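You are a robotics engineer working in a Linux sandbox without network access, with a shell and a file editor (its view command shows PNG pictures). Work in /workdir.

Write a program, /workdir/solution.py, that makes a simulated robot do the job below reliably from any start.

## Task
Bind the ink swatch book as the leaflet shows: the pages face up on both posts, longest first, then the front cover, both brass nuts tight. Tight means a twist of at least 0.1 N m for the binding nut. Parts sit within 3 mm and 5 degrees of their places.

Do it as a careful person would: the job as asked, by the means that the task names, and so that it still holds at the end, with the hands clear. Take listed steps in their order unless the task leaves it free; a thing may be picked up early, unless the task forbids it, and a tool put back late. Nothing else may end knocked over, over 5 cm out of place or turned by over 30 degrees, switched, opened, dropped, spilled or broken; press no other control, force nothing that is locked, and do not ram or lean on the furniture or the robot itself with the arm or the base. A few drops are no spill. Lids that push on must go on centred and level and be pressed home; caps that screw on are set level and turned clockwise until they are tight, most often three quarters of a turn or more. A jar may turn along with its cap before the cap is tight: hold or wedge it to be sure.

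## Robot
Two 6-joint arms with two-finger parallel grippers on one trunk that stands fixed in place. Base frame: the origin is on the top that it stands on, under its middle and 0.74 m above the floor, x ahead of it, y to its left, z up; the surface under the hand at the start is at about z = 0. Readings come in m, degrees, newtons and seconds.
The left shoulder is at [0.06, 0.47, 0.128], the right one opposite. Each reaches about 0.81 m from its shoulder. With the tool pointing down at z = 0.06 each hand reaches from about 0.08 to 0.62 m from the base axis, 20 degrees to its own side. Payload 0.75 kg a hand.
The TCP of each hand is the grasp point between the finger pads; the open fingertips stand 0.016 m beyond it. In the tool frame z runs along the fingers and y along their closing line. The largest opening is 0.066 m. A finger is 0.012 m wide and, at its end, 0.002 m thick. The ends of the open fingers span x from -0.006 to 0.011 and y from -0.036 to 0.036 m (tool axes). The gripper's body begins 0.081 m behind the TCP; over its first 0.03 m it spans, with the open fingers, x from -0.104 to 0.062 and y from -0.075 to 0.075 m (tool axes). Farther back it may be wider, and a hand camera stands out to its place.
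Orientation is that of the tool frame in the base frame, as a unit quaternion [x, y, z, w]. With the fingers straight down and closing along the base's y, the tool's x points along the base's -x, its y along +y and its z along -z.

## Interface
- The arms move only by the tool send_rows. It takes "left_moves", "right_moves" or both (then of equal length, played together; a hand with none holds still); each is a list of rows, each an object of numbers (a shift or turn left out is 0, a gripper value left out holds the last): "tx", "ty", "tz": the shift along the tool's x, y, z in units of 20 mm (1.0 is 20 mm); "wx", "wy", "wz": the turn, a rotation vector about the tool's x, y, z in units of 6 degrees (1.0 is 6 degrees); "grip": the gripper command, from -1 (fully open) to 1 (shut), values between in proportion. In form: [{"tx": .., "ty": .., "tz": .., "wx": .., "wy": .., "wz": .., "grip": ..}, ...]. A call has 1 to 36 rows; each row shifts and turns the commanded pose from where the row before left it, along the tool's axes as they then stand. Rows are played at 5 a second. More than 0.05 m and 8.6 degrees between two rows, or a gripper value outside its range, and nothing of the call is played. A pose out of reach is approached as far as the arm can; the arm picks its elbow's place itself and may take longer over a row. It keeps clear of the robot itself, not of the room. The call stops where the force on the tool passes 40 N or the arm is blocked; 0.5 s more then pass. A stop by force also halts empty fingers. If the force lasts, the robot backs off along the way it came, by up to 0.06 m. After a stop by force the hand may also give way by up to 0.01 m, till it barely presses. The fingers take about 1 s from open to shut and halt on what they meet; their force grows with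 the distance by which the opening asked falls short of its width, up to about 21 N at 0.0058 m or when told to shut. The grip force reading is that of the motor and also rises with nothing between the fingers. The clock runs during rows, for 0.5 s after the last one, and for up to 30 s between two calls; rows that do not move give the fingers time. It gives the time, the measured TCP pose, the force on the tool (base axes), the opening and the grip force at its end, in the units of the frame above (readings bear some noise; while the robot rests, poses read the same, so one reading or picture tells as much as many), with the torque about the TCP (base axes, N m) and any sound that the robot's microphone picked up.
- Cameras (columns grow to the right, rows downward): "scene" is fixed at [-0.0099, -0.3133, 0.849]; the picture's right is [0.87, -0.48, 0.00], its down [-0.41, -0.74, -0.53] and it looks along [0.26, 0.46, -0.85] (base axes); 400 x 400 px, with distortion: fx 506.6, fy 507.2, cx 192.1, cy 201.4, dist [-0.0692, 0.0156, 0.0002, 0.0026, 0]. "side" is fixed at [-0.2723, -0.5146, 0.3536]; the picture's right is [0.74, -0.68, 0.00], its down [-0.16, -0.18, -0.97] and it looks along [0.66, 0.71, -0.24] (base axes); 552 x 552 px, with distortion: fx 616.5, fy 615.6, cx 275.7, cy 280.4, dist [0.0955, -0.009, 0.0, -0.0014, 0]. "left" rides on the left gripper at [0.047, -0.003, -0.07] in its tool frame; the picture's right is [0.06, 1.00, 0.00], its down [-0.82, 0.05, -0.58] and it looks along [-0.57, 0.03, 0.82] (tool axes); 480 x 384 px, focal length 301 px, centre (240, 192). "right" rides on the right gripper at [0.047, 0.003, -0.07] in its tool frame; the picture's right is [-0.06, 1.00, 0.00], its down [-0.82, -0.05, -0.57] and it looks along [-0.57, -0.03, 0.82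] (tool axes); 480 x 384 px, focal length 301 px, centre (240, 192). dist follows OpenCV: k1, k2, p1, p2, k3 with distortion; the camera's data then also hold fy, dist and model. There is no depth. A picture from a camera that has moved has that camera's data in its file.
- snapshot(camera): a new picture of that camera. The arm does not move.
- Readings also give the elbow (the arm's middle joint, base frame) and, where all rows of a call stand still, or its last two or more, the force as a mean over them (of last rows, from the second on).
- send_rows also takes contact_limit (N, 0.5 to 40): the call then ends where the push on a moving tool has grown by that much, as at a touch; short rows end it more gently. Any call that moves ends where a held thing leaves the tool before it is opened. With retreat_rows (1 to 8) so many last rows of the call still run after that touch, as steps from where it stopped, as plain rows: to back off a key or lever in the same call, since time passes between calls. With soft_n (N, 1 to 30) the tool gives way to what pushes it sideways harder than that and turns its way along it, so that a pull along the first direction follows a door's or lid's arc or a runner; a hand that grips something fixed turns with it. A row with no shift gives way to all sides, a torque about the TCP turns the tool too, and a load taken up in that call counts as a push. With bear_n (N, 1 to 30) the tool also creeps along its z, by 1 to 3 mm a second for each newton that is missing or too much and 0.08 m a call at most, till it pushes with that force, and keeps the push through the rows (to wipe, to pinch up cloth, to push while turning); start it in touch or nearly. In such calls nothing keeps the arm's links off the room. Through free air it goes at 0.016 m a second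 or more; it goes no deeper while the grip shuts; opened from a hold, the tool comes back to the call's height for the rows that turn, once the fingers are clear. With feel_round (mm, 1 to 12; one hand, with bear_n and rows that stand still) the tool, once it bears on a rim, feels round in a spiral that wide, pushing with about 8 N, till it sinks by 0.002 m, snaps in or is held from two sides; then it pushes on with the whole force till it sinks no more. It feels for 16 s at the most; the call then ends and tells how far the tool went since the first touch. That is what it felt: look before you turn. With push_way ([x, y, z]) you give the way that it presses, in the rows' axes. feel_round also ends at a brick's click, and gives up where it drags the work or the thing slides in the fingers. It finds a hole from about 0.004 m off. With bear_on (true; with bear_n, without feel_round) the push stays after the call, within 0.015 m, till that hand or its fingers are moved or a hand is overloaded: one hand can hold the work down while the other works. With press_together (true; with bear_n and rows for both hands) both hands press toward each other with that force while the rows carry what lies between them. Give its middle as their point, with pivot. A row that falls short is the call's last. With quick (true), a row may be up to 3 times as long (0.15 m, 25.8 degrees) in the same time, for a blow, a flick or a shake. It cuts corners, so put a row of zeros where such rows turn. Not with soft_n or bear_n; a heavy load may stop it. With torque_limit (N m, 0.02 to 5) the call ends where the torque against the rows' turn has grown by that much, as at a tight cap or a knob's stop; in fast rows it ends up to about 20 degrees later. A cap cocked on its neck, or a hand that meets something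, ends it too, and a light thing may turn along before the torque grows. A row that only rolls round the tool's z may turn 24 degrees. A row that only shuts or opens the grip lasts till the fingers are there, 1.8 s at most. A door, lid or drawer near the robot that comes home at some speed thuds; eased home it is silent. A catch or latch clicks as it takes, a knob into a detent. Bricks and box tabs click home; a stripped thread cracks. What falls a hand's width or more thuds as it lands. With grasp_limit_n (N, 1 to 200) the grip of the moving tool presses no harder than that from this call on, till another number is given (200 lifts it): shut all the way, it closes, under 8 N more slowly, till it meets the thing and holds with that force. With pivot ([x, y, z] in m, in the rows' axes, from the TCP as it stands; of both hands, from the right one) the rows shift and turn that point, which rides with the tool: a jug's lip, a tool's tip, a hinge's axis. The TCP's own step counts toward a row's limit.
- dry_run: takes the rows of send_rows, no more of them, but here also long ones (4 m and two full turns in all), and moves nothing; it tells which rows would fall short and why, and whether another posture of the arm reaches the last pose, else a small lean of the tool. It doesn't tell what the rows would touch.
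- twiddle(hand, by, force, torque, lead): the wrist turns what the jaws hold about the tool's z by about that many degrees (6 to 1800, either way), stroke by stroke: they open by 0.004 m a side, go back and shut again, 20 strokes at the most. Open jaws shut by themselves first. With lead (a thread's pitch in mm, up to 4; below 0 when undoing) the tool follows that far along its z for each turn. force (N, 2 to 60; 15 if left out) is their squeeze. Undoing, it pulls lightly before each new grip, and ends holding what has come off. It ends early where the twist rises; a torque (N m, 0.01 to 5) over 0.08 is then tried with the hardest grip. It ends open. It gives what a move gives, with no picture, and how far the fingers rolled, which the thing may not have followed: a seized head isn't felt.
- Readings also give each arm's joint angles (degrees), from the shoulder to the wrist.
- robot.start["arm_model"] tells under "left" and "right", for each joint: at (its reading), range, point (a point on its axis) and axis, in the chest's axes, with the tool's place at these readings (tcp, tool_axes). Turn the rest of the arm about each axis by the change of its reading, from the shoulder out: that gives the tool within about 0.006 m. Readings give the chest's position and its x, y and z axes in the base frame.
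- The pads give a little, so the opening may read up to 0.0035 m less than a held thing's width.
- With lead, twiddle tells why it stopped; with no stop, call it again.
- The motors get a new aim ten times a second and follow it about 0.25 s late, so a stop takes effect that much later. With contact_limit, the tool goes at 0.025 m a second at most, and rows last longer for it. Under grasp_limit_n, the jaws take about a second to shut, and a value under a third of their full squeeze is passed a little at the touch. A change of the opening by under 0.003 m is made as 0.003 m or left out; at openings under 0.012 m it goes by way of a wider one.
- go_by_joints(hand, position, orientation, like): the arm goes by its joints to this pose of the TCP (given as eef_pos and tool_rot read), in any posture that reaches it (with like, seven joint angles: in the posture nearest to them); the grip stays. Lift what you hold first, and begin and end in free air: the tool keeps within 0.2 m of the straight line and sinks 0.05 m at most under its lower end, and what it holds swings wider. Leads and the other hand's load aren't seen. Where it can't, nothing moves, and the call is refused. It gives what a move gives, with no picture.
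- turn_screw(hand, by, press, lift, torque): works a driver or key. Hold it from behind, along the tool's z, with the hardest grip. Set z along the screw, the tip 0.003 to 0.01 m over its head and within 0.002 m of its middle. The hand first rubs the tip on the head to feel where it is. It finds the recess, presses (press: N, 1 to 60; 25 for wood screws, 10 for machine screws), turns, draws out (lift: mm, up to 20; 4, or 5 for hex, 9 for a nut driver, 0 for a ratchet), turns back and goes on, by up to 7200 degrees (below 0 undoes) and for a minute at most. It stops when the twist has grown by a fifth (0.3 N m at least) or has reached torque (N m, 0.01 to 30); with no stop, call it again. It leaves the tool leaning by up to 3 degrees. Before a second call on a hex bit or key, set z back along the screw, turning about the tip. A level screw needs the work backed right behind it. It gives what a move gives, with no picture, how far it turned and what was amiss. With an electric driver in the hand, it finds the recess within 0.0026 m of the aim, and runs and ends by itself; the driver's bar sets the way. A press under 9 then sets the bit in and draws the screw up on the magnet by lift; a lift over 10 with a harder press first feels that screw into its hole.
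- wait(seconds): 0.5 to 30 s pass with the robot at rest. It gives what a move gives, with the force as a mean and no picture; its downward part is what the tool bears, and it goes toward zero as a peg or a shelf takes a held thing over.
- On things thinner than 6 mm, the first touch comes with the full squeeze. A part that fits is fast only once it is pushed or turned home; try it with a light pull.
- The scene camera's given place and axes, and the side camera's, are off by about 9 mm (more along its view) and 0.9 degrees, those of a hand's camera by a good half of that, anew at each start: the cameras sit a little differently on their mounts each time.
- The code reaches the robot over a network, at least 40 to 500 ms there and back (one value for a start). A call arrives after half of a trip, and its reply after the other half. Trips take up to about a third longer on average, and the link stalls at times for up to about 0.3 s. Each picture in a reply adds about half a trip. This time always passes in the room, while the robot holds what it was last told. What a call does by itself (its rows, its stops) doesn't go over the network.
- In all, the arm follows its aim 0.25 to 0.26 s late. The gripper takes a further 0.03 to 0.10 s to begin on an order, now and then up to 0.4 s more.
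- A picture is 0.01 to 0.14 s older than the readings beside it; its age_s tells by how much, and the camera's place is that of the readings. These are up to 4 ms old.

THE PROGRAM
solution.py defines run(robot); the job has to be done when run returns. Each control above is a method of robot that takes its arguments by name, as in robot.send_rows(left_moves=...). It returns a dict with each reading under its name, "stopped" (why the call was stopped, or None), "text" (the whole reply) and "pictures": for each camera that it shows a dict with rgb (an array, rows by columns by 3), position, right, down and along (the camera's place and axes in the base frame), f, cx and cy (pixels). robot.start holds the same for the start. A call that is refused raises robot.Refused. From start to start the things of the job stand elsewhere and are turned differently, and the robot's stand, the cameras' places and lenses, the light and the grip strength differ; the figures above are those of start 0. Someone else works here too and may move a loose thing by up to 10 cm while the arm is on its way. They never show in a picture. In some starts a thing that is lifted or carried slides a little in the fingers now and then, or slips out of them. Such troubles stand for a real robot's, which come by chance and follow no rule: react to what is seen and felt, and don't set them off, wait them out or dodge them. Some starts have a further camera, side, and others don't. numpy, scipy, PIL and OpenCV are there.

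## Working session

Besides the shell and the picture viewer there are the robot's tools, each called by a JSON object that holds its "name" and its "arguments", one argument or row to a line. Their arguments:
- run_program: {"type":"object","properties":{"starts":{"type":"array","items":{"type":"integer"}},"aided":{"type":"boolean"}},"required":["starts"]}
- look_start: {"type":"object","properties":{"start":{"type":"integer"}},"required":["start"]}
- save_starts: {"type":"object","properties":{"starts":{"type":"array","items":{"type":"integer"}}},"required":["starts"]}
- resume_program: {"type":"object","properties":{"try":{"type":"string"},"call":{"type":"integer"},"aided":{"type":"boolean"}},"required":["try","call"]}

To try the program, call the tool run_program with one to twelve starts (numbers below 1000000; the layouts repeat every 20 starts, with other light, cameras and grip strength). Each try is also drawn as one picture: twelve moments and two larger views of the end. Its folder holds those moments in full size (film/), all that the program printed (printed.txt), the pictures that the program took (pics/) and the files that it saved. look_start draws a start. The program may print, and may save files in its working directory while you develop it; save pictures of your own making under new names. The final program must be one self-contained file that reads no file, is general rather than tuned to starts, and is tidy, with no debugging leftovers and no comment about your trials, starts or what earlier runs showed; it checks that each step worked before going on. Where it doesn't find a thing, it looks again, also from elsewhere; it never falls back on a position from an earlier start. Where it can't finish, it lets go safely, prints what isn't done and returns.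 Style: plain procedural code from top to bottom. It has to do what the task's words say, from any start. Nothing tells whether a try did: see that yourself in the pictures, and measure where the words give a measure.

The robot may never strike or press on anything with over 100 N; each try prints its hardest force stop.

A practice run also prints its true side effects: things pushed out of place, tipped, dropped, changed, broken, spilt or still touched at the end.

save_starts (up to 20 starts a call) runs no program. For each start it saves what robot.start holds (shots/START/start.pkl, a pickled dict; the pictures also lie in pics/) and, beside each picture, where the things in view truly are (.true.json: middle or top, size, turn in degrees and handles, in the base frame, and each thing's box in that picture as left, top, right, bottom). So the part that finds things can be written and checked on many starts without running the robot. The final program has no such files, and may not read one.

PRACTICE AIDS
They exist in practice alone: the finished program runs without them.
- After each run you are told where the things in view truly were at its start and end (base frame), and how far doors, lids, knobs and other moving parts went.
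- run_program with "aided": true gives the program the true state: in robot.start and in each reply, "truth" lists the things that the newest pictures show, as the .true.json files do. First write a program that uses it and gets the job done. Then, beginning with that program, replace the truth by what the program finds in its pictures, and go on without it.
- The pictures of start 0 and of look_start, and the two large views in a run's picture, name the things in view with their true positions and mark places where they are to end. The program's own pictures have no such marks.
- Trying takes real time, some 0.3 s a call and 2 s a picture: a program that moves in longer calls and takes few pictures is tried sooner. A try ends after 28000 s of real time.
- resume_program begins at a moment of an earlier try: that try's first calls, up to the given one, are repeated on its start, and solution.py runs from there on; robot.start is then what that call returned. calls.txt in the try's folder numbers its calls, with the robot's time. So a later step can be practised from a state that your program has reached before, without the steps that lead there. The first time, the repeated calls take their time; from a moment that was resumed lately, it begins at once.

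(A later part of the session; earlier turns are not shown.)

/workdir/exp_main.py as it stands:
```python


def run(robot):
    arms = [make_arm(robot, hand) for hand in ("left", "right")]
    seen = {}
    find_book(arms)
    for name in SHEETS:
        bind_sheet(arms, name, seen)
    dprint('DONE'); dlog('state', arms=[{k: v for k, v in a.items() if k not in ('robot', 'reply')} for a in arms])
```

```bash
cd /workdir && wc -l src/*.py exp_main.py && cat src/a_base.py src/b_vision.py
```

```text
   91 src/a_base.py
  247 src/b_vision.py
  194 src/c_arm.py
  208 src/d_look.py
   24 src/dev.py
  150 src/e_sheets.py
    9 exp_main.py
  923 total
"""Bind the ink swatch book: six pages and the front cover onto two posts, then two nuts.

Places are kept in the book's frame: origin at the back cover's flush end, on its centre line
and on the board; x along the cover, y toward the posts, z up. A sheet has the same frame on
its top face, a nut has its frame in the middle of its top face.
"""
import cv2
import numpy as np
from numpy.linalg import inv, norm
from scipy.ndimage import gaussian_filter1d
from scipy.optimize import least_squares
from scipy.spatial.transform import Rotation

MM = 0.001
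DEG = np.pi / 180

# The parts (mm), in the leaflet's order.
SHEETS = {"purple": 156, "blue": 148, "green": 140, "yellow": 132, "pink": 124, "red": 116,
          "cover": 106}
HOLES = np.array([[13.0, 15.0], [93.0, 15.0]])
SHEET_THICKNESS = 3 * MM
POST_TOP = 35 * MM
RAIL_TOP = 9 * MM
NUT_HEIGHT = 12 * MM
BOARD_TOP = 6 * MM
GRID_PITCH = 25.32
COLOURS = {"board": (72, 73, 77), "purple": (130, 72, 160), "blue": (48, 84, 142),
           "green": (58, 135, 72), "yellow": (195, 145, 38), "pink": (235, 155, 172),
           "red": (170, 40, 48), "cover": (50, 49, 52), "white": (230, 226, 215),
           "label": (222, 200, 148), "wood": (200, 162, 112), "brass": (170, 125, 42),
           "hole": (22, 22, 22)}

JOINTS = [0, 1, 3, 4, 5, 6]
OPEN = 66 * MM


class Unfinished(Exception):
    """A step that could not be done."""


# ---------------------------------------------------------------- poses

def pose(shift=(0, 0, 0), turn=(0, 0, 0)):
    matrix = np.eye(4)
    matrix[:3, :3] = cv2.Rodrigues(np.array(turn, float))[0]
    matrix[:3, 3] = shift
    return matrix


def yawed(shift, yaw):
    return pose(shift, (0, 0, yaw))


def turn_of(matrix):
    return Rotation.from_matrix(matrix[:3, :3]).as_rotvec()


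def yaw_of(matrix):
    return np.arctan2(matrix[1, 0], matrix[0, 0])


def tilt_of(matrix):
    return np.arccos(min(abs(matrix[2, 2]), 1.0))


def difference(start, end):
    """Shift and turn from start to end, in the axes of start."""
    step = inv(start) @ end
    return np.r_[step[:3, 3], turn_of(step)]


def between(start, end, share):
    step = difference(start, end) * share
    return start @ pose(step[:3], step[3:])


def apply(matrix, points):
    return np.asarray(points) @ matrix[:3, :3].T + matrix[:3, 3]


def from_axes(position, *axes):
    matrix = pose(position)
    matrix[:3, :3] = Rotation.from_matrix(np.column_stack(axes)).as_matrix()
    return matrix


def tool_down(position, heading, lean):
    """Fingers down, the camera's side toward heading, the fingertips leaning that way."""
    return yawed(position, heading) @ pose(turn=(np.pi, 0, 0)) @ pose(turn=(0, lean, 0))


# ---------------------------------------------------------------- models of the parts
# A model is an array of short edge pieces: middle, half length, the direction to the inner
# side, and the change of log colour toward that side (all zero for a thin light line).

def contrast(inner, outer):
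    return np.log((np.array(COLOURS[inner]) + 15.0) / (np.array(COLOURS[outer]) + 15.0))


def edge_pieces(start, end, inward, change, step=8.0, trim=1.5):
    start, end = np.array(start, float), np.array(end, float)
    length = norm(end - start)
    way = (end - start) / length
    count = max(1, round((length - 2 * trim) / step))
    half = (length - 2 * trim) / count / 2
    return [np.r_[np.r_[start + way * (trim + half * (2 * i + 1)), way * half, inward] * MM, change]
            for i in range(count)]


def line_pieces(start, end, height, change, **options):
    way = np.subtract(end, start) / norm(np.subtract(end, start))
    return edge_pieces((*start, height), (*end, height), (-way[1], way[0], 0), change, **options)


def outline_pieces(corners, height, change):
    return [piece for i, corner in enumerate(corners)
            for piece in line_pieces(corners[i - 1], corner, height, change)]


def box_pieces(x0, x1, y0, y1, change):
    return outline_pieces([(x0, y0), (x1, y0), (x1, y1), (x0, y1)], 0, change)


def circle_pieces(middle, radius, change, count):
    ways = [np.array([np.cos(a), np.sin(a)]) for a in np.arange(count) * 2 * np.pi / count]
    return [np.r_[np.r_[middle + radius * way, 0, -way[1] * 2 * radius / count,
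                        way[0] * 2 * radius / count, 0, -way, 0] * MM, change] for way in ways]


def sheet_model(name):
    length = SHEETS[name]
    if name == "cover":
        pieces = box_pieces(18, 88, -22, 0, contrast("label", name))
    else:
        pieces = (box_pieces(0, length, -26, 26, contrast(name, "board"))
                  + box_pieces(4, length - 12, -22, 4, contrast("white", name)))
    for hole in HOLES:
        pieces += circle_pieces(hole, 3.3, contrast("hole", name), 8)
    return np.array(pieces)


def nut_model():
    middle = np.zeros(2)
    return np.array(circle_pieces(middle, 11.8, contrast("brass", "board"), 24)
                    + circle_pieces(middle, 2.7, contrast("hole", "brass"), 12))


def jig_model():
    bracket = np.array([(-10.4, -36.4), (23.5, -36.4), (23.5, -26.6), (-0.5, -26.6),
                        (-0.5, 26.6), (23.5, 26.6), (23.5, 36.4), (-10.4, 36.4)])
    change = contrast("wood", "board")
    return np.array(outline_pieces(bracket, 3.5, change)
                    + outline_pieces((164, 0) - bracket, 3.5, change))


def grid_model():
    pieces = []
    for x in 81.9 + GRID_PITCH * np.arange(-12, 13):
        for y in 59.8 + GRID_PITCH * np.arange(-5, 6):
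            for end in ((x + GRID_PITCH, y), (x, y + GRID_PITCH)):
                pieces += line_pieces((x, y), end, 0, np.zeros(3), step=GRID_PITCH, trim=0.5)
    pieces = np.array(pieces)
    return pieces[(abs(pieces[:, 0] - 82 * MM) > 95 * MM) | (abs(pieces[:, 1]) > 37 * MM)]


def fingers_model(gap):
    """The outline of the fingers' ends as their camera sees it, in the tool's frame."""
    edges = [((8.4, 0, 16.1), (-1.55, 0, 16), (0, 1, 0)), ((-1.55, 0, 16), (-18.7, 4.8, -30), (0, 1, 0)),
             ((8.4, 1.3, 16.1), (14.5, 15.6, -15.4), (-1, 0, 0))]
    middle = np.array([0, gap / MM / 2, 0])
    return np.array([piece for mirror in ((1, 1, 1), (1, -1, 1)) for start, end, inward in edges
                     for piece in edge_pieces((start + middle) * mirror, (end + middle) * mirror,
                                              np.multiply(inward, mirror), np.full(3, -0.5), 3.0, 1.0)])


MODELS = {name: sheet_model(name) for name in SHEETS}
MODELS.update(nut=nut_model(), jig=jig_model())
MODELS["board"] = np.vstack([MODELS["jig"], grid_model()])


# ---------------------------------------------------------------- finding models in pictures

def line_layer(rgb):
    """Thin light lines, in units of the picture's grain; nothing near strong edges."""
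    grey = np.log(rgb.mean(axis=2) + 15)
    wide = cv2.GaussianBlur(grey, (0, 0), 2.5)
    lines = cv2.GaussianBlur(grey, (0, 0), 0.8) - wide
    slope = np.hypot(*np.gradient(wide))
    calm = cv2.dilate(slope, np.ones((7, 7), np.uint8)) < 0.02
    grain = 1.5 * np.median(abs(lines[calm])) + 0.0005 if calm.any() else 1.0
    return np.clip(lines / grain, -4, 4) * calm


def project(view, points):
    """Pixels of points given in the camera's frame."""
    return points[..., :2] / np.maximum(points[..., 2:], MM) * view["f"] + view["centre"]


def hide(view, points):
    """A copy of the view in which the hull of these points (camera frame) is not looked at."""
    hull = cv2.convexHull(np.clip(project(view, points), -4000, 4000).astype(np.int32))
    return dict(view, free=cv2.fillConvexPoly(view["free"].copy(), hull, 0))


def is_free(view, pixels):
    height, width = view["free"].shape
    column, row = np.round(pixels).astype(int).T
    inside = (column >= 3) & (column < width - 3) & (row >= 3) & (row < height - 3)
    return inside & (view["free"][row.clip(0, height - 1), column.clip(0, width - 1)] > 0)


def edge_profiles(view, placed, model, reach):
    """How well each visible piece matches at each offset across it; 1 is a clear match."""
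    middle = project(view, apply(placed, model[:, :3]))
    half = project(view, apply(placed, model[:, :3] + model[:, 3:6])) - middle
    inward = project(view, apply(placed, model[:, :3] + model[:, 6:9])) - middle
    shown = (is_free(view, middle) & is_free(view, middle + 0.7 * half)
             & is_free(view, middle - 0.7 * half))
    model, middle, half, inward = model[shown], middle[shown], half[shown], inward[shown]
    across = half[:, ::-1] * (-1, 1) / (norm(half, axis=1, keepdims=True) + 1e-9)
    across *= np.sign((across * inward).sum(axis=1, keepdims=True))
    offsets = np.arange(-reach - 3, reach + 3.1, 0.5)
    if not len(model):
        return model, middle, across, offsets[6:-6], np.zeros((0, len(offsets) - 12))
    along = np.linspace(-1, 1, 25)
    spots = (middle[:, None, None] + along[:, None, None] * half[:, None, None]
             + offsets[:, None] * across[:, None, None]).astype(np.float32)
    values = cv2.remap(view["layers"], spots.reshape(len(model), -1, 2), None, cv2.INTER_LINEAR,
                       borderMode=cv2.BORDER_REPLICATE)
    values = values.reshape(len(model), len(along), len(offsets), 4).mean(axis=1)
    colour = values[..., :3] / (values[..., :3].mean(axis=1, keepdims=True) + 15)
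    change = model[:, 9:]
    size = (change ** 2).sum(axis=1, keepdims=True)
    slope = np.einsum("nsc,nc->ns", gaussian_filter1d(colour, 1.8, axis=1, order=1), change)
    match = np.where(size > 0, 12 * slope / np.maximum(size, 1e-9), values[..., 3] / 2.5)
    return model, middle, across, offsets[6:-6], match[:, 6:-6]


def best_picture_shift(across, offsets, match):
    """The shift in the picture that lines up the most pieces."""
    steps = offsets[::2]
    shifts = np.stack(np.meshgrid(steps, steps), axis=-1).reshape(-1, 2)
    shifts = shifts[norm(shifts, axis=1) <= offsets[-1]]
    index = np.round((shifts @ across.T - offsets[0]) * 2).astype(int)
    blurred = gaussian_filter1d(match.clip(0, 1), offsets[-1] / 4, axis=1)
    return shifts[blurred[np.arange(len(match)), index].sum(axis=1).argmax()]


def fit_model(view, guess, model, spread, reach=8):
    """Refine a model's pose in the camera's frame. spread: how far it may shift and turn.

    Returns the pose, the pieces that match and their share of those in view.
    """
    pivot = np.zeros(3)
    state = np.zeros(6)
    placed = guess
    for stage, radius in enumerate([reach, max(reach // 2, 4), 4, 3, 3]):
        seen, middle, across, offsets, match = edge_profiles(view, placed, model, radius)
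        if len(seen) < 8:
            return guess, model[:0], 0.0
        expected = np.zeros(len(seen))
        if stage == 0:
            pivot = seen[:, :3].mean(axis=0)
            expected = across @ best_picture_shift(across, offsets, match)
        inner = match[:, 1:-1]
        peaks = (inner >= match[:, :-2]) & (inner > match[:, 2:]) & (inner > 0.2)
        nearness = np.exp(-((offsets[1:-1] - expected[:, None]) / radius) ** 2)
        index = (peaks * np.tanh(inner) * nearness).argmax(axis=1) + 1
        before, peak, after = (match[np.arange(len(seen)), index + k] for k in (-1, 0, 1))
        found = offsets[index] + 0.25 * (before - after) / np.minimum(before - 2 * peak + after, -1e-9)
        trust = peaks.any(axis=1) * np.tanh(2 * peak.clip(0)) ** 2
        target = middle + np.where(trust > 0, found, 0)[:, None] * across
        misses = np.where(trust > 0, found - expected, 0)
        for width in np.geomspace(radius / 1.5, radius / 5, 4):
            weight = trust / (1 + (misses / width) ** 2) ** 2 / (width / 1.5) ** 2
            slopes = piece_slopes(view, placed, seen[:, :3], pivot, across)
            misses = ((target - project(view, apply(placed, seen[:, :3]))) * across).sum(axis=1)
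            state += np.linalg.solve(slopes.T @ (slopes * weight[:, None]) + np.diag(spread ** -2.0),
                                     slopes.T @ (weight * misses) - state / spread ** 2)
            placed = guess @ pose(pivot + state[:3], state[3:]) @ pose(-pivot)
            misses = ((target - project(view, apply(placed, seen[:, :3]))) * across).sum(axis=1)
    matched = (trust > 0) & (abs(misses) < 0.8)
    return placed, seen[matched], matched.mean()


def piece_slopes(view, placed, points, pivot, across):
    """Pixels that each piece moves across itself per shift and turn of the model."""
    spots = apply(placed, points)
    depth = spots[:, 2:]
    push = np.c_[across, -(across * spots[:, :2] / depth).sum(axis=1)] * view["f"] / depth
    push = push @ placed[:3, :3]
    return np.c_[push, np.cross(points - pivot, push)]


def spread_of(shift, lift, tilt, yaw):
    return np.array([shift * MM, shift * MM, lift * MM, tilt * DEG, tilt * DEG, yaw * DEG])


def search_model(view, camera, model, height, middle, radius, yaws, cell=2 * MM):
    """Poses of a level model within radius of middle, the best first, each with its score."""
    centre = model[:, :3].mean(axis=0)
    margin = int(np.ceil(norm(model[:, :2] - centre[:2], axis=1).max() / cell)) + 1
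    count = 2 * int(radius / cell) + 1
    ticks = (np.arange(2 * (count + 2 * margin)) - count - 2 * margin + 0.5) * cell / 2
    xs, ys = np.meshgrid(middle[0] + ticks, middle[1] + ticks)
    ground = np.stack([xs, ys, np.full_like(xs, height + centre[2])], axis=-1)
    pixels = project(view, apply(inv(camera), ground)).astype(np.float32)
    top = cv2.remap(view["layers"][..., :3], pixels, None, cv2.INTER_LINEAR,
                    borderMode=cv2.BORDER_REPLICATE)
    free = cv2.remap(view["free"], pixels, None, cv2.INTER_NEAREST)[::2, ::2]
    top = np.log(cv2.GaussianBlur(cv2.resize(top, free.shape[::-1], interpolation=cv2.INTER_AREA),
                                  (0, 0), 0.7) + 15)
    slope_y, slope_x = np.gradient(top, axis=(0, 1))
    changes, kinds = np.unique(model[:, 9:], axis=0, return_inverse=True)
    fields = []
    for change in changes:
        dx, dy = (slope @ (change / (change @ change)).astype(np.float32) for slope in (slope_x, slope_y))
        scale = free / np.sqrt(dx ** 2 + dy ** 2 + 0.12 ** 2)
        fields.append((dx * scale, dy * scale))
    best, best_yaw = np.full((count, count), -1.0), np.zeros((count, count))
    for yaw in yaws:
        turn = yawed((0, 0, 0), yaw)
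        cells = np.round(apply(turn, model[:, :3] - centre)[:, :2] / cell).astype(int) + margin
        score = np.zeros((count, count), np.float32)
        for (i, j), (nx, ny, _), kind in zip(cells, apply(turn, model[:, 6:9] / MM), kinds.ravel()):
            dx, dy = fields[kind]
            score += float(nx) * dx[j:j + count, i:i + count] + float(ny) * dy[j:j + count, i:i + count]
        best_yaw[score > best] = yaw
        best = np.maximum(best, score)
    results = []
    for _ in range(4):
        j, i = np.unravel_index(best.argmax(), best.shape)
        spot = np.r_[middle[:2] + (np.array([i, j]) - count // 2) * cell, height]
        results.append((best[j, i] / len(model), yawed(spot, best_yaw[j, i]) @ pose(-centre * (1, 1, 0))))
        cv2.circle(best, (int(i), int(j)), int(6 * MM / cell), -1.0, -1)
    return results
```

```bash
cd /workdir && cat src/c_arm.py src/d_look.py
```

```text
# ---------------------------------------------------------------- the arms
# The readings come from the motors. Each arm learns from its own pictures of the board how
# they relate to the truth: where the book lies, the joints' offsets, the camera's seat.

DOUBT = np.r_[[50 * MM] * 2, 3 * MM, [0.3 * DEG] * 2, 15 * DEG,
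              0.1 * DEG, [1.5 * DEG] * 2, [3 * DEG] * 3,
              [4 * MM] * 3, [0.6 * DEG] * 3,
              [1 * DEG] * 2, [3 * DEG] * 2]
FRICTION = np.array([0.25, 0.45, 0.3, 0, 0, 0]) * DEG


def read_pose(reply, hand):
    matrix = pose(reply[hand + "_eef_pos"])
    matrix[:3, :3] = Rotation.from_quat(reply[hand + "_tool_rot"]).as_matrix()
    return matrix


def camera_of(picture):
    return from_axes(picture["position"], picture["right"], picture["down"], picture["along"])


def make_arm(robot, hand):
    start = robot.start
    model = start["arm_model"][hand]
    chest = np.array(start["chest position"])
    axes = np.array(model["axis"])[JOINTS]
    tool = read_pose(start, hand)
    arm = {"robot": robot, "hand": hand, "side": 1 if hand == "left" else -1,
           "zero": np.array(model["at"])[JOINTS] * DEG,
           "range": np.array(model["range"])[JOINTS] * DEG,
           "points": np.array(model["point"])[JOINTS] + chest,
           "axes": axes / norm(axes, axis=1, keepdims=True),
           "tool": from_axes(model["tcp"] + chest, *model["tool_axes"]),
           "seat": inv(tool) @ camera_of(start["pictures"][hand]),
           "command": tool, "book": np.eye(4), "errors": np.zeros(len(DOUBT)),
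           "doubt": DOUBT.copy(), "trim": np.eye(4), "fixes": [], "way": np.zeros(6),
           "parked": False}
    note_reply(arm, start)
    return arm


def forward(arm, joints):
    """The tool's pose and its Jacobian, in the base frame."""
    chain = np.eye(4)
    points, axes = [], []
    for point, axis, angle in zip(arm["points"], arm["axes"], joints - arm["zero"]):
        points.append(apply(chain, point))
        axes.append(chain[:3, :3] @ axis)
        link = pose(turn=axis * angle)
        link[:3, 3] = point - link[:3, :3] @ point
        chain = chain @ link
    tool = chain @ arm["tool"]
    return tool, np.r_[np.cross(axes, tool[:3, 3] - np.array(points)).T, np.array(axes).T]


def solve_joints(arm, target, joints, place=None):
    """Joints near the given ones that bring the tool to target, and the distance left."""
    joints = joints.copy()
    for _ in range(40):
        tool, jacobian = forward(arm, joints)
        miss = difference(place(arm, joints) if place else tool, target)
        miss = np.r_[tool[:3, :3] @ miss[:3], tool[:3, :3] @ miss[3:]]
        if norm(miss) < 1e-5:
            break
        step = np.linalg.solve(jacobian.T @ jacobian + 1e-5 * np.eye(6), jacobian.T @ miss)
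        joints += step / max(1, abs(step).max() / 0.3)
        joints[2] = max(joints[2], arm["range"][2, 0])
    return joints, norm(miss)


def modelled_tool(arm, joints, errors):
    levers = forward(arm, joints)[1][2, 1:5]
    true_joints = joints + errors[6:12] + np.r_[0, errors[18:] * levers, 0]
    return inv(arm["book"] @ pose(errors[:3], errors[3:6])) @ forward(arm, true_joints)[0]


def tool_at(arm, joints=None):
    """Where the tool truly is in the book's frame, now or at the given readings."""
    return modelled_tool(arm, arm["joints"] if joints is None else joints, arm["errors"]) @ arm["trim"]


def camera_seat(arm, errors=None):
    errors = arm["errors"] if errors is None else errors
    return pose(errors[12:15], errors[15:18]) @ arm["seat"]


def camera_at(arm):
    return tool_at(arm) @ camera_seat(arm)


def anchor(arm, camera):
    """Make the arm's model agree with a measured pose of its camera."""
    arm["trim"] = inv(modelled_tool(arm, arm["joints"], arm["errors"])) @ camera @ inv(camera_seat(arm))


def learn(arm, camera):
    arm["fixes"].append((arm["joints"], camera))
    estimate_errors(arm)


def estimate_errors(arm):
    """Fit the arm's errors to all measured poses of its camera."""
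    def misses(scaled):
        errors = scaled * arm["doubt"]
        seat = camera_seat(arm, errors)
        rows = [difference(modelled_tool(arm, joints, errors) @ seat, seen) / spread_of(0.5, 0.5, 0.15, 0.15)
                for joints, seen in arm["fixes"]]
        return np.r_[np.ravel(rows), scaled]

    arm["errors"] = least_squares(misses, arm["errors"] / arm["doubt"], max_nfev=5).x * arm["doubt"]
    arm["trim"] = np.eye(4)


def note_reply(arm, reply):
    hand = arm["hand"]
    rough = np.array(reply[hand + "_joint angles"])[JOINTS] * DEG
    arm["joints"] = solve_joints(arm, read_pose(reply, hand), rough)[0]
    arm["gap"] = reply[hand + "_finger_gap"]
    arm["reply"] = reply


def play(arm, commands, **options):
    """Play commanded poses (base frame), one a row. Returns why it was stopped, if it was."""
    grip = options.pop("grip", None)
    for first in range(0, len(commands), 36):
        rows = []
        for command in commands[first:first + 36]:
            step = difference(arm["command"], command) / np.repeat([20 * MM, 6 * DEG], 3)
            rows.append(dict(zip(("tx", "ty", "tz", "wx", "wy", "wz"), step.tolist())))
            if grip is not None:
                rows[-1]["grip"] = float(grip)
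            arm["command"] = command
        reply = arm["robot"].send_rows(**{arm["hand"] + "_moves": rows}, **options)
        note_reply(arm, reply)
        if reply["stopped"]:
            arm["command"] = read_pose(reply, arm["hand"])
            return reply["stopped"]
    return None


def posture_for(arm, target):
    """The joints for a pose of the tool, or None where it is out of easy reach."""
    joints = np.array([0, 0, 90, 0, 70, 0]) * DEG
    toward = apply(arm["book"], target[:3, 3]) - arm["points"][0]
    ahead = forward(arm, joints)[0][:3, 3] - arm["points"][0]
    joints[0] = (np.arctan2(toward[1], toward[0]) - np.arctan2(ahead[1], ahead[0])) * arm["axes"][0, 2]
    joints[5] = difference(tool_at(arm, joints), target)[5] * arm["axes"][5] @ arm["tool"][:3, 2]
    joints, miss = solve_joints(arm, target, joints, tool_at)
    joints = (joints + np.pi) % (2 * np.pi) - np.pi
    room = np.minimum(joints - arm["range"][:, 0], arm["range"][:, 1] - joints)
    return joints if miss < MM and room.min() > 4 * DEG and joints[2] > 25 * DEG and joints[4] > 10 * DEG else None


def move(arm, target, stride=20 * MM, **options):
    """Bring the tool straight to a pose, leading each joint by what its friction holds back."""
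    start, joints = tool_at(arm), arm["joints"]
    step = difference(start, target)
    count = int(np.ceil(max(norm(step[:3]) / stride, norm(step[3:]) / (4.5 * DEG), 1e-6)))
    sag = solve_joints(arm, arm["command"], joints)[0] - joints - arm["way"] * FRICTION
    commands = []
    for share in np.arange(1, count + 1) / count:
        ahead = solve_joints(arm, between(start, target, share ** 2 * (3 - 2 * share)), joints, tool_at)[0]
        arm["way"] = np.clip(arm["way"] + (ahead - joints) / (0.1 * DEG), -1, 1)
        joints = ahead
        commands.append(forward(arm, joints + sag + arm["way"] * FRICTION)[0])
    return play(arm, commands + commands[-1:], **options)


def step_down(arm, goal, height):
    """Move to this height over the goal, taking out most of what the tool is off sideways."""
    target = between(tool_at(arm), goal, 0.7)
    target[2, 3] = goal[2, 3] + height
    return move(arm, target, 5 * MM)


def set_grip(arm, gap, force=200):
    play(arm, [arm["command"]], grip=1 - 2 * gap / OPEN, grasp_limit_n=force)


def make_view(picture, rgb):
    return {"layers": np.dstack([rgb, line_layer(rgb)]).astype(np.float32), "f": picture["f"],
            "centre": np.array([picture["cx"], picture["cy"]]) - 0.5,
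            "free": np.ones(rgb.shape[:2], np.uint8), "picture": picture}


def take_view(arm):
    """A new picture from the hand's camera, with the fingers blanked out."""
    picture = arm["robot"].snapshot(camera=arm["hand"])["pictures"][arm["hand"]]
    view = make_view(picture, picture["rgb"].astype(np.float32))
    outline = np.array([(9.7, 0, 17), (9.7, 3, 17), (-3, 0, 17), (-26, 6, -45), (22, 6, -45),
                        (22, 30, -45), (-26, 30, -45)]) * MM + (0, arm["gap"] / 2 - MM, 0)
    for side in (1, -1):
        view = hide(view, apply(inv(camera_seat(arm)), outline * (1, side, 1)))
    return view


# ---------------------------------------------------------------- getting about

TRAVEL_HEIGHT = 70 * MM


def raised(place, height):
    return pose((0, 0, height)) @ place


def rise(arm):
    here = tool_at(arm)
    if here[2, 3] < TRAVEL_HEIGHT - 8 * MM:
        move(arm, raised(here, TRAVEL_HEIGHT - here[2, 3]), 10 * MM)


def travel(arm, target):
    """Go to a pose by way of a height that clears the posts."""
    rise(arm)
    above = raised(target, max(0, TRAVEL_HEIGHT - target[2, 3]))
    stops = [above] if target[2, 3] >= TRAVEL_HEIGHT else [above, target]
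    joints = posture_for(arm, above)
    if joints is not None and abs(joints[5] - arm["joints"][5]) > 120 * DEG:
        halfway = tool_at(arm, (joints + arm["joints"]) / 2)
        halfway[:3, 3] = (tool_at(arm)[:3, 3] + above[:3, 3]) / 2
        stops.insert(0, halfway)
    for stop in stops:
        if move(arm, stop):
            raise Unfinished(f"the {arm['hand']} arm was stopped on its way")


def park(arm):
    if not arm["parked"]:
        side = arm["side"]
        travel(arm, inv(arm["book"]) @ tool_down((0.30, 0.42 * side, 0.2), -90 * DEG * side, 20 * DEG))
        arm["parked"] = True


def facing(arm):
    """The heading along the book that points away from the arm's shoulder."""
    return 0 if arm["side"] > 0 else np.pi


def call_up(arms, arm):
    """Give this arm the room to itself, and let it learn its errors if it has not yet."""
    for other in arms:
        if other is not arm:
            park(other)
    arm["parked"] = False
    if not arm["fixes"]:
        calibrate(arm)


# ---------------------------------------------------------------- finding the book

def camera_from_jig(arm, view, radius, turn):
    """The camera's pose in the book's frame, from the jig around the back cover; None if unseen."""
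    camera = camera_at(arm)
    spread = spread_of(10, 10, 3, 5)
    best, most = None, 0
    for _, guess in search_model(view, camera, MODELS["jig"], 0.0, (82 * MM, 0), radius,
                                 np.arange(-turn, turn + 1, 3) * DEG):
        placed, jig, jig_share = fit_model(view, inv(camera) @ guess, MODELS["jig"], spread)
        placed = fit_model(view, placed, MODELS["board"], spread)[0]
        placed, pieces, share = fit_model(view, placed, MODELS["board"], spread, 4)
        dprint(arm['hand'], 'jig', len(jig), round(jig_share, 2), len(pieces), round(share, 2), difference(camera, inv(placed)) / U6)
        if len(jig) >= 16 and jig_share > 0.75 and share > 0.4 and len(pieces) > max(most, 40):
            best, most = inv(placed), len(pieces)
            break
    return best


def find_book(arms):
    """Find the book with the left hand's camera and give both arms its rough place."""
    left, right = arms
    park(right)
    for x, y in ((0.30, 0.12), (0.27, 0.02), (0.30, 0.24), (0.22, 0.12)):
        left["book"] = yawed((x, y + 0.08, BOARD_TOP), -90 * DEG)
        travel(left, tool_down((0.08, 0, 0.23), 0, 30 * DEG))
        camera = camera_from_jig(left, take_view(left), 0.2, 45)
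        if camera is not None:
            book = left["book"] @ camera_at(left) @ inv(camera)
            left["book"] = yawed((book[0, 3], book[1, 3], BOARD_TOP), yaw_of(book))
            learn(left, camera)
            calibrate(left)
            right["book"] = left["book"] @ pose(left["errors"][:3], left["errors"][3:6])
            return
    raise Unfinished("the back cover was not found")


def calibrate(arm):
    """Look at the jig from several postures, then find the fingertips in those pictures."""
    side = arm["side"]
    pictures = []
    for x, y, z, swing, lean in ((0, 0, 130, 0, 30), (30, 20, 90, 35, 20), (30, 20, 90, 80, 0),
                                 (0, 0, 100, 130, 5), (0, 0, 80, 60, 30), (-20, 0, 80, 0, 5),
                                 (-30, 0, 75, 0, 25)):
        target = tool_down(np.array([82 + side * (x - 15), y, z]) * MM,
                           facing(arm) - side * swing * DEG, lean * DEG)
        if posture_for(arm, target) is not None:
            travel(arm, target)
            view = take_view(arm)
            pictures.append(view["picture"]["rgb"])
            camera = camera_from_jig(arm, view, 50 * MM, 12)
            if camera is not None:
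                learn(arm, camera)
    if len(arm["fixes"]) < 3:
        raise Unfinished(f"the {arm['hand']} hand could not see the back cover well")
    blend = make_view(view["picture"], np.mean(pictures, axis=0, dtype=np.float32))
    placed = inv(camera_seat(arm))
    for reach in (16, 5):
        placed, _, share = fit_model(blend, placed, fingers_model(arm["gap"]), spread_of(3, 3, 0.4, 0.4), reach)
    dprint('fingers', round(share, 2), (placed @ camera_seat(arm))[:3, 3] / MM, turn_of(placed @ camera_seat(arm)) / DEG)
    if share > 0.6:
        arm["seat"] = inv(placed)
        arm["errors"][12:18] = 0
        arm["doubt"][12:18] = spread_of(0.15, 0.15, 0.2, 0.2)
        estimate_errors(arm)
    e = arm['errors']; dprint('ERR off', e[6:12] / DEG, 'seat', e[12:15] * 1e3, e[15:18] / DEG, 'sag', e[18:] / DEG)


def take_bearings(arm, view):
    """Correct the arm's idea of its place by the board's grid. Returns whether the grid was seen."""
    camera = camera_at(arm)
    placed, pieces, share = fit_model(view, inv(camera), MODELS["board"], spread_of(3, 3, 0.5, 0.5), 9)
    miss = difference(tool_at(arm), inv(placed) @ inv(camera_seat(arm)))
    dprint('    grid', len(pieces), round(share, 2), miss / U6); dlog('fit', T=placed, model='board')
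    if len(pieces) < 9 or share < 0.45 or norm(miss[:3]) > 5 * MM:
        return False
    anchor(arm, inv(placed))
    return True


# ---------------------------------------------------------------- finding the parts

def model_of(name, placed):
    """A part's model for a view of it. A nut's wall hides its top rim on the side facing the camera."""
    model = MODELS[name].copy()
    if name == "nut":
        toward = inv(placed)[:3, 3] - model[:, :3]
        facing_rim = (norm(model[:, :2], axis=1) > 5 * MM) & ((toward * model[:, 6:9]).sum(axis=1) < 0)
        model[facing_rim, 2] = -NUT_HEIGHT
    return model


def middle_of(name, place):
    return apply(place, (SHEETS.get(name, 0) / 2 * MM, 0, 0))


def sight(arm, view, name, guess, spread, reach=12, whole=False):
    """The pose of a part that lies near the guess, or None. whole: both its ends have to show."""
    camera = camera_at(arm)
    placed = inv(camera) @ guess
    for radius in (reach, 4):
        placed, pieces, share = fit_model(view, placed, model_of(name, placed), spread, radius)
    dprint('    see', name, len(pieces), round(share, 2), difference(guess, camera @ placed) / U6); dlog('fit', T=placed, model=name)
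    if len(pieces) < 0.4 * len(MODELS[name]) or share < 0.6:
        return None
    if whole and name not in ("nut", "cover"):
        for end in (0, SHEETS[name] * MM):
            if (abs(pieces[:, 0] - end) < 0.1 * MM).sum() < 3:
                return None
    return camera @ placed


def search(arm, view, name, middle, radius, yaws, height, whole=False):
    """All parts of this kind that show within radius of middle, the nearest first."""
    found = []
    yaws = [0.0] if name == "nut" else yaws
    for score, guess in search_model(view, camera_at(arm), MODELS[name], height, middle, radius, yaws):
        if score > 0.25 and all(norm(middle_of(name, guess) - middle_of(name, other)) > 20 * MM for other in found):
            dprint('   score', round(score, 2))
            place = sight(arm, view, name, guess, spread_of(5, 6, 2, 4), 8, whole)
            if place is not None and -10 * MM < middle_of(name, place)[2] < POST_TOP + 20 * MM:
                found.append(place)
    return sorted(found, key=lambda place: norm(middle_of(name, place)[:2] - middle[:2]))


def look_around(arms, name, seen, wanted):
    """Look over the board from above until the part shows; note the other wanted parts on the way."""
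    last = middle_of(name, seen.pop(name))[:2] if name in seen else apply(np.eye(4), tool_at(arms[0])[:3, 3])[:2]
    spots = np.array([(x, y) for x in (-130, 80, 290) for y in (60,)]) * MM
    more = np.array([(x, y) for x in (-230, -30, 180, 390) for y in (-50, 130)]) * MM
    spots = [spot for group in (spots, more) for spot in sorted(group, key=lambda spot: norm(spot - last))]
    for spot in spots:
        for arm in sorted(arms, key=lambda arm: arm["parked"]):
            views = [tool_down((*(spot - (back * arm["side"], 0)), 0.2), facing(arm), lean * DEG)
                     for back, lean in ((0, 33), (0.05, 45))]
            views = [target for target in views if posture_for(arm, target) is not None]
            if views:
                break
        else:
            continue
        call_up(arms, arm)
        travel(arm, views[0])
        view = take_view(arm)
        for other in wanted:
            if other not in seen:
                for height in (12 * MM, 3 * MM)[:1 + (other == name)]:
                    found = search(arm, view, other, spot, 0.19, np.arange(0, 360, 4) * DEG, height, True)
                    if found:
                        seen[other] = found[0]
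                        dprint('FOUND', other, found[0][:3, 3] / MM, yaw_of(found[0]) / DEG)
                        break
        if name in seen:
            return
    raise Unfinished(f"the {name} was not found")
```

```bash
cd /workdir && cat src/e_sheets.py exp_main.py src/dev.py b.sh dv.py t1.py; ls runs | tail -30
```

```text
# ---------------------------------------------------------------- the sheets

SHEET_FORCE = 14
PINCH = np.array([3.5, 0, 10.5]) * MM


def grip_on_sheet(name, heading, lean):
    """The tool's pose in a sheet's frame: across its long edges, a little short of its middle."""
    along = (SHEETS[name] / 2 - 8 * np.cos(heading)) * MM
    return tool_down((along, 0, -SHEET_THICKNESS / 2), heading, lean) @ pose(-PINCH)


def choose_grip(arms, name, place):
    """An arm and a grip that reach both the sheet and the posts."""
    for turn, lean in ((0, 25), (0, 10), (np.pi, 10), (np.pi, 0)):
        choices = []
        for arm in arms:
            grip = grip_on_sheet(name, facing(arm) + turn, lean * DEG)
            postures = [posture_for(arm, raised(at @ grip, height))
                        for at in (place, np.eye(4)) for height in (0, TRAVEL_HEIGHT)]
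            if all(joints is not None for joints in postures):
                bend = min(joints[2] for joints in postures) + (10 * DEG if arm["side"] > 0 else 0)
                choices.append((bend, arm, grip))
        if choices:
            return max(choices, key=lambda choice: choice[0])[1:]
    raise Unfinished(f"the {name} sheet is out of reach")


def approach(arm, name, place, grip):
    """Bring the open fingers around a part, looking on the way. Returns its pose, or None if it is gone."""
    travel(arm, raised(place @ grip, 45 * MM))
    found = search(arm, take_view(arm), name, middle_of(name, place), 25 * MM,
                   yaw_of(place) + np.arange(-12, 13, 3) * DEG, middle_of(name, place)[2])
    if not found:
        return None
    place = found[0]
    for height in (18, 8, 3, 0):
        step_down(arm, place @ grip, height * MM)
        if height in (18, 3):
            place = sight(arm, take_view(arm), name, place, spread_of(3, 3, 2, 2))
            if place is None:
                return None
    for _ in range(4):
        miss = tool_at(arm)[:3, 3] - (place @ grip)[:3, 3]
        dprint('  grasp miss', miss / MM)
        if abs(miss[2]) < MM and norm(miss[:2]) < 2 * MM:
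            break
        step_down(arm, place @ grip, 0.3 * miss[2])
    return place


def in_hand(arm, view, name, held):
    """The held part's pose in the tool's frame, seen anew; None if it is no longer there."""
    guess = tool_at(arm) @ held
    place = sight(arm, view, name, guess, spread_of(3, 3, 3, 3))
    if place is None:
        found = search(arm, view, name, middle_of(name, guess), 20 * MM,
                       yaw_of(guess) + np.arange(-9, 10, 3) * DEG, middle_of(name, guess)[2])
        place = found[0] if found else None
    return None if place is None else inv(tool_at(arm)) @ place


def track(arm, name, held):
    """Look at the board and the held part. Returns the part's pose in the tool's frame, or None."""
    view = take_view(arm)
    held = in_hand(arm, view, name, held)
    if held is not None:
        length = SHEETS[name]
        corners = np.array([(x, y, z) for x in (-2, length + 2) for y in (-28, 28) for z in (0, -3)]) * MM
        take_bearings(arm, hide(view, apply(inv(camera_seat(arm)) @ held, corners)))
    return held


def hole_offsets(place):
    """Where a sheet's holes are, counted from the feet of the posts."""
    holes = np.c_[HOLES * MM, (0, 0)]
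    return apply(place, holes) - holes


def thread_sheet(arm, name, held, seat):
    """Lower the held sheet over both posts to just above its seat. Returns whether it got there."""
    gate = POST_TOP + SHEET_THICKNESS + 2 * MM
    for attempt in range(8):
        travel(arm, pose((0, 0, gate + 14 * MM)) @ inv(held))
        for height in (8, 4, 0, None):
            held = track(arm, name, held)
            if held is None:
                return False
            offsets = hole_offsets(tool_at(arm) @ held)
            dprint('  holes', offsets.ravel() / MM, arm['reply'][arm['hand'] + '_ft_force'])
            if height is not None:
                step_down(arm, inv(held), gate + height * MM)
        if norm(offsets[:, :2], axis=1).max() > (0.9 + 0.05 * attempt) * MM:
            continue
        release = seat + 6.5 * MM
        for height in np.linspace(gate, release, int((gate - release) / (4.5 * MM)) + 2)[1:]:
            step_down(arm, inv(held), height)
            held = track(arm, name, held)
            if held is None:
                return False
            offsets = hole_offsets(tool_at(arm) @ held)
            dprint('  down', round(height / MM, 1), offsets.ravel() / MM, arm['reply'][arm['hand'] + '_ft_force'])
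            if offsets[:, 2].max() > height + 3.5 * MM:
                break
        if offsets[:, 2].max() < POST_TOP and norm(offsets[:, :2], axis=1).max() < 2.5 * MM:
            return True
    return False


def is_seated(place, seat):
    offsets = hole_offsets(place)
    return (norm(offsets[:, :2], axis=1).max() < 2.5 * MM and abs(offsets[:, 2] - seat).max() < 1.8 * MM
            and tilt_of(place) < 3 * DEG)


def bind_sheet(arms, name, seen):
    """Put one sheet on the posts and see that it lies there."""
    order = list(SHEETS)
    seat = (order.index(name) + 2) * SHEET_THICKNESS
    for _ in range(6):
        if name not in seen:
            look_around(arms, name, seen, order[order.index(name):])
        arm, grip = choose_grip(arms, name, seen[name])
        dprint('=====', name, arm['hand'])
        call_up(arms, arm)
        place = approach(arm, name, seen[name], grip)
        if place is None:
            look_around(arms, name, seen, [name])
            continue
        held = inv(tool_at(arm)) @ place
        set_grip(arm, 0, SHEET_FORCE)
        dprint('  gap', arm['gap'])
        if arm["gap"] > 45 * MM:
            rise(arm)
            held = in_hand(arm, take_view(arm), name, held)
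            if held is not None:
                thread_sheet(arm, name, held, seat)
        set_grip(arm, OPEN)
        rise(arm)
        view = take_view(arm)
        take_bearings(arm, view)
        place = sight(arm, view, name, pose((0, 0, seat)), spread_of(3, 5, 4, 2))
        if place is not None:
            dprint('  seated', is_seated(place, seat), hole_offsets(place).ravel() / MM, seat, tilt_of(place) / DEG)
        if place is not None and is_seated(place, seat):
            return
        look_around(arms, name, seen, [name])
    raise Unfinished(f"the {name} sheet could not be put on the posts")


def run(robot):
    arms = [make_arm(robot, hand) for hand in ("left", "right")]
    seen = {}
    find_book(arms)
    for name in SHEETS:
        bind_sheet(arms, name, seen)
    dprint('DONE'); dlog('state', arms=[{k: v for k, v in a.items() if k not in ('robot', 'reply')} for a in arms])
import pickle as _pickle, traceback as _tb, builtins as _b
LOG=[]
U6=np.repeat([MM,DEG],3)
_TXT=[]
def dprint(*a):
    _TXT.append('[%d] '%sum(e['kind']=='call' for e in LOG)+' '.join(str(x) for x in a))
class _Proxy:
    def __init__(s,r): s.r=r; s.start=r.start; s.Refused=r.Refused
    def __getattr__(s,n):
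        f=getattr(s.r,n)
        def g(**k):
            r=f(**k); LOG.append(dict(kind='call',name=n,args=k,r=r)); return r
        return g
def dlog(kind,**k): LOG.append(dict(kind=kind,**k))
def print(*a):
    dprint('PRINT',*a); _b.print(*a)
_run=run
def run(robot):
    np.set_printoptions(precision=2,suppress=True,linewidth=200)
    LOG.append(dict(kind='start',r=robot.start))
    try: _run(_Proxy(robot))
    except Exception: print(_tb.format_exc())
    finally:
        _pickle.dump(LOG,open('log.pkl','wb')); open('dev.txt','w').write('\n'.join(_TXT)+'\n')
#!/bin/sh
python3 build.py src/a_base.py src/b_vision.py src/c_arm.py src/d_look.py src/e_sheets.py "$@" src/dev.py && python3 -c "import ast;ast.parse(open('solution.py').read())"
import pickle, numpy as np, cv2
from PIL import Image
def sheet(ims, cols, path, scale=1.0, labels=None):
    ims=[cv2.resize(i,None,fx=scale,fy=scale,interpolation=cv2.INTER_CUBIC if scale>1 else cv2.INTER_AREA) if scale!=1 else i.copy() for i in ims]
    h=max(i.shape[0] for i in ims); w=max(i.shape[1] for i in ims)
    rows=(len(ims)+cols-1)//cols
    W=np.zeros((rows*h,cols*w,3),np.uint8)
    for k,i in enumerate(ims):
        if i.ndim==2: i=np.dstack([i]*3)
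        i=np.ascontiguousarray(i)
        if labels: cv2.putText(i,str(labels[k]),(4,16),0,0.5,(0,255,255),1)
        W[(k//cols)*h:(k//cols)*h+i.shape[0],(k%cols)*w:(k%cols)*w+i.shape[1]]=i
    Image.fromarray(W).save(path)
def plot(series, size=(600,280), title=''):
    im=np.full((size[1],size[0],3),255,np.uint8); cols=[(220,0,0),(0,0,220),(0,150,0),(200,120,0),(150,0,150),(0,150,150)]
    series=[np.c_[np.arange(len(s)),s] if np.ndim(s)==1 else np.array(s) for s in series]
    a=np.concatenate(series); lo=a.min(0); hi=a.max(0)+1e-9
    for s,c in zip(series,cols*5):
        p=(s-lo)/(hi-lo)*[size[0]-60,-(size[1]-30)]+[50,size[1]-15]; p=p.astype(np.int32)
        cv2.polylines(im,[p],False,c,1,cv2.LINE_AA)
        for q in p: cv2.circle(im,tuple(int(v) for v in q),2,c,-1)
    cv2.putText(im,'%.2f'%hi[1],(0,18),0,.4,(0,0,0)); cv2.putText(im,'%.2f'%lo[1],(0,size[1]-12),0,.4,(0,0,0)); cv2.putText(im,title,(size[0]//2,12),0,.45,(0,0,0))
    return im
exec(open('src/a_base.py').read()+open('src/b_vision.py').read())
from dv import *
import time,json
from fit0 import FM
np.set_printoptions(precision=2,suppress=True,linewidth=170)
def mkview(p):
    rgb=p['rgb'].astype(np.float32)
    return dict(layers=np.dstack([rgb,line_layer(rgb)]).astype(np.float32),f=p['f'],centre=np.array([p['cx'],p['cy']])-.5,free=1-FM)
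def draw(view,items,s=1):
    im=np.ascontiguousarray(view['layers'][...,:3].astype(np.uint8)); im=cv2.resize(im,None,fx=s,fy=s,interpolation=cv2.INTER_CUBIC)
    for placed,model in items:
        seen,mid,ac,off,m=edge_profiles(view,placed,model,3)
        for k in range(len(seen)):
            ok=m[k].max()>.2 and abs(off[m[k].argmax()])<=.8
            d=ac[k][::-1]*[-1,1]*2
            cv2.line(im,tuple(np.int32((mid[k]-d+.5)*s)),tuple(np.int32((mid[k]+d+.5)*s)),(0,255,0) if ok else (255,0,0))
    return im
if __name__=='__main__':
    ims=[]
    for i in [3,4,7,10,12,13,15,9]:
        st=pickle.load(open(f'shots/{i}/start.pkl','rb')); p=st['pictures']['left']; v=mkview(p)
        C=from_axes(p['position'],p['right'],p['down'],p['along'])
        t=time.time(); items=[]
        r=search_model(v,C,MODELS['jig'],0.006,np.array([.3,.1]),.2,np.radians(np.arange(-120,-59,3)))
        print(i,[round(s,2) for s,_ in r],r[0][1][:3,3],np.degrees(yaw_of(r[0][1])),time.time()-t)
        T,n,sh=fit_model(v,inv(C)@r[0][1],MODELS['jig'],spread_of(10,10,3,5)); print('  jig',n,sh)
        T,n,sh=fit_model(v,T,MODELS['board'],spread_of(10,10,3,5)); print('  board',n,sh,time.time()-t)
        items.append((T,MODELS['board']))
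        for name in ['red','cover','nut']:
            r=search_model(v,inv(T),MODELS[name],0.012,np.array([.08,.06]),.3,np.radians(np.arange(0,360,4)) if name!='nut' else [0])
            T2,n,sh=fit_model(v,T@r[0][1],MODELS[name],spread_of(10,3,1,5)); items.append((T2,MODELS[name]))
            print('  ',name,[round(s,2) for s,_ in r],(inv(T)@T2)[:3,3]*1e3,n,round(sh,2),round(time.time()-t,2))
        ims.append(draw(v,items)[:260])
    sheet(ims,4,'v/a.png')
002_start0
003_start0
003_start15
003_start3
003_start5
004_start0
004_start15
004_start5
005_start0
005_start5
006_start0
007_start0
008_start0
008_start5
009_start0
010_start0
011_start0
011_start5
012_start0
012_start5
```

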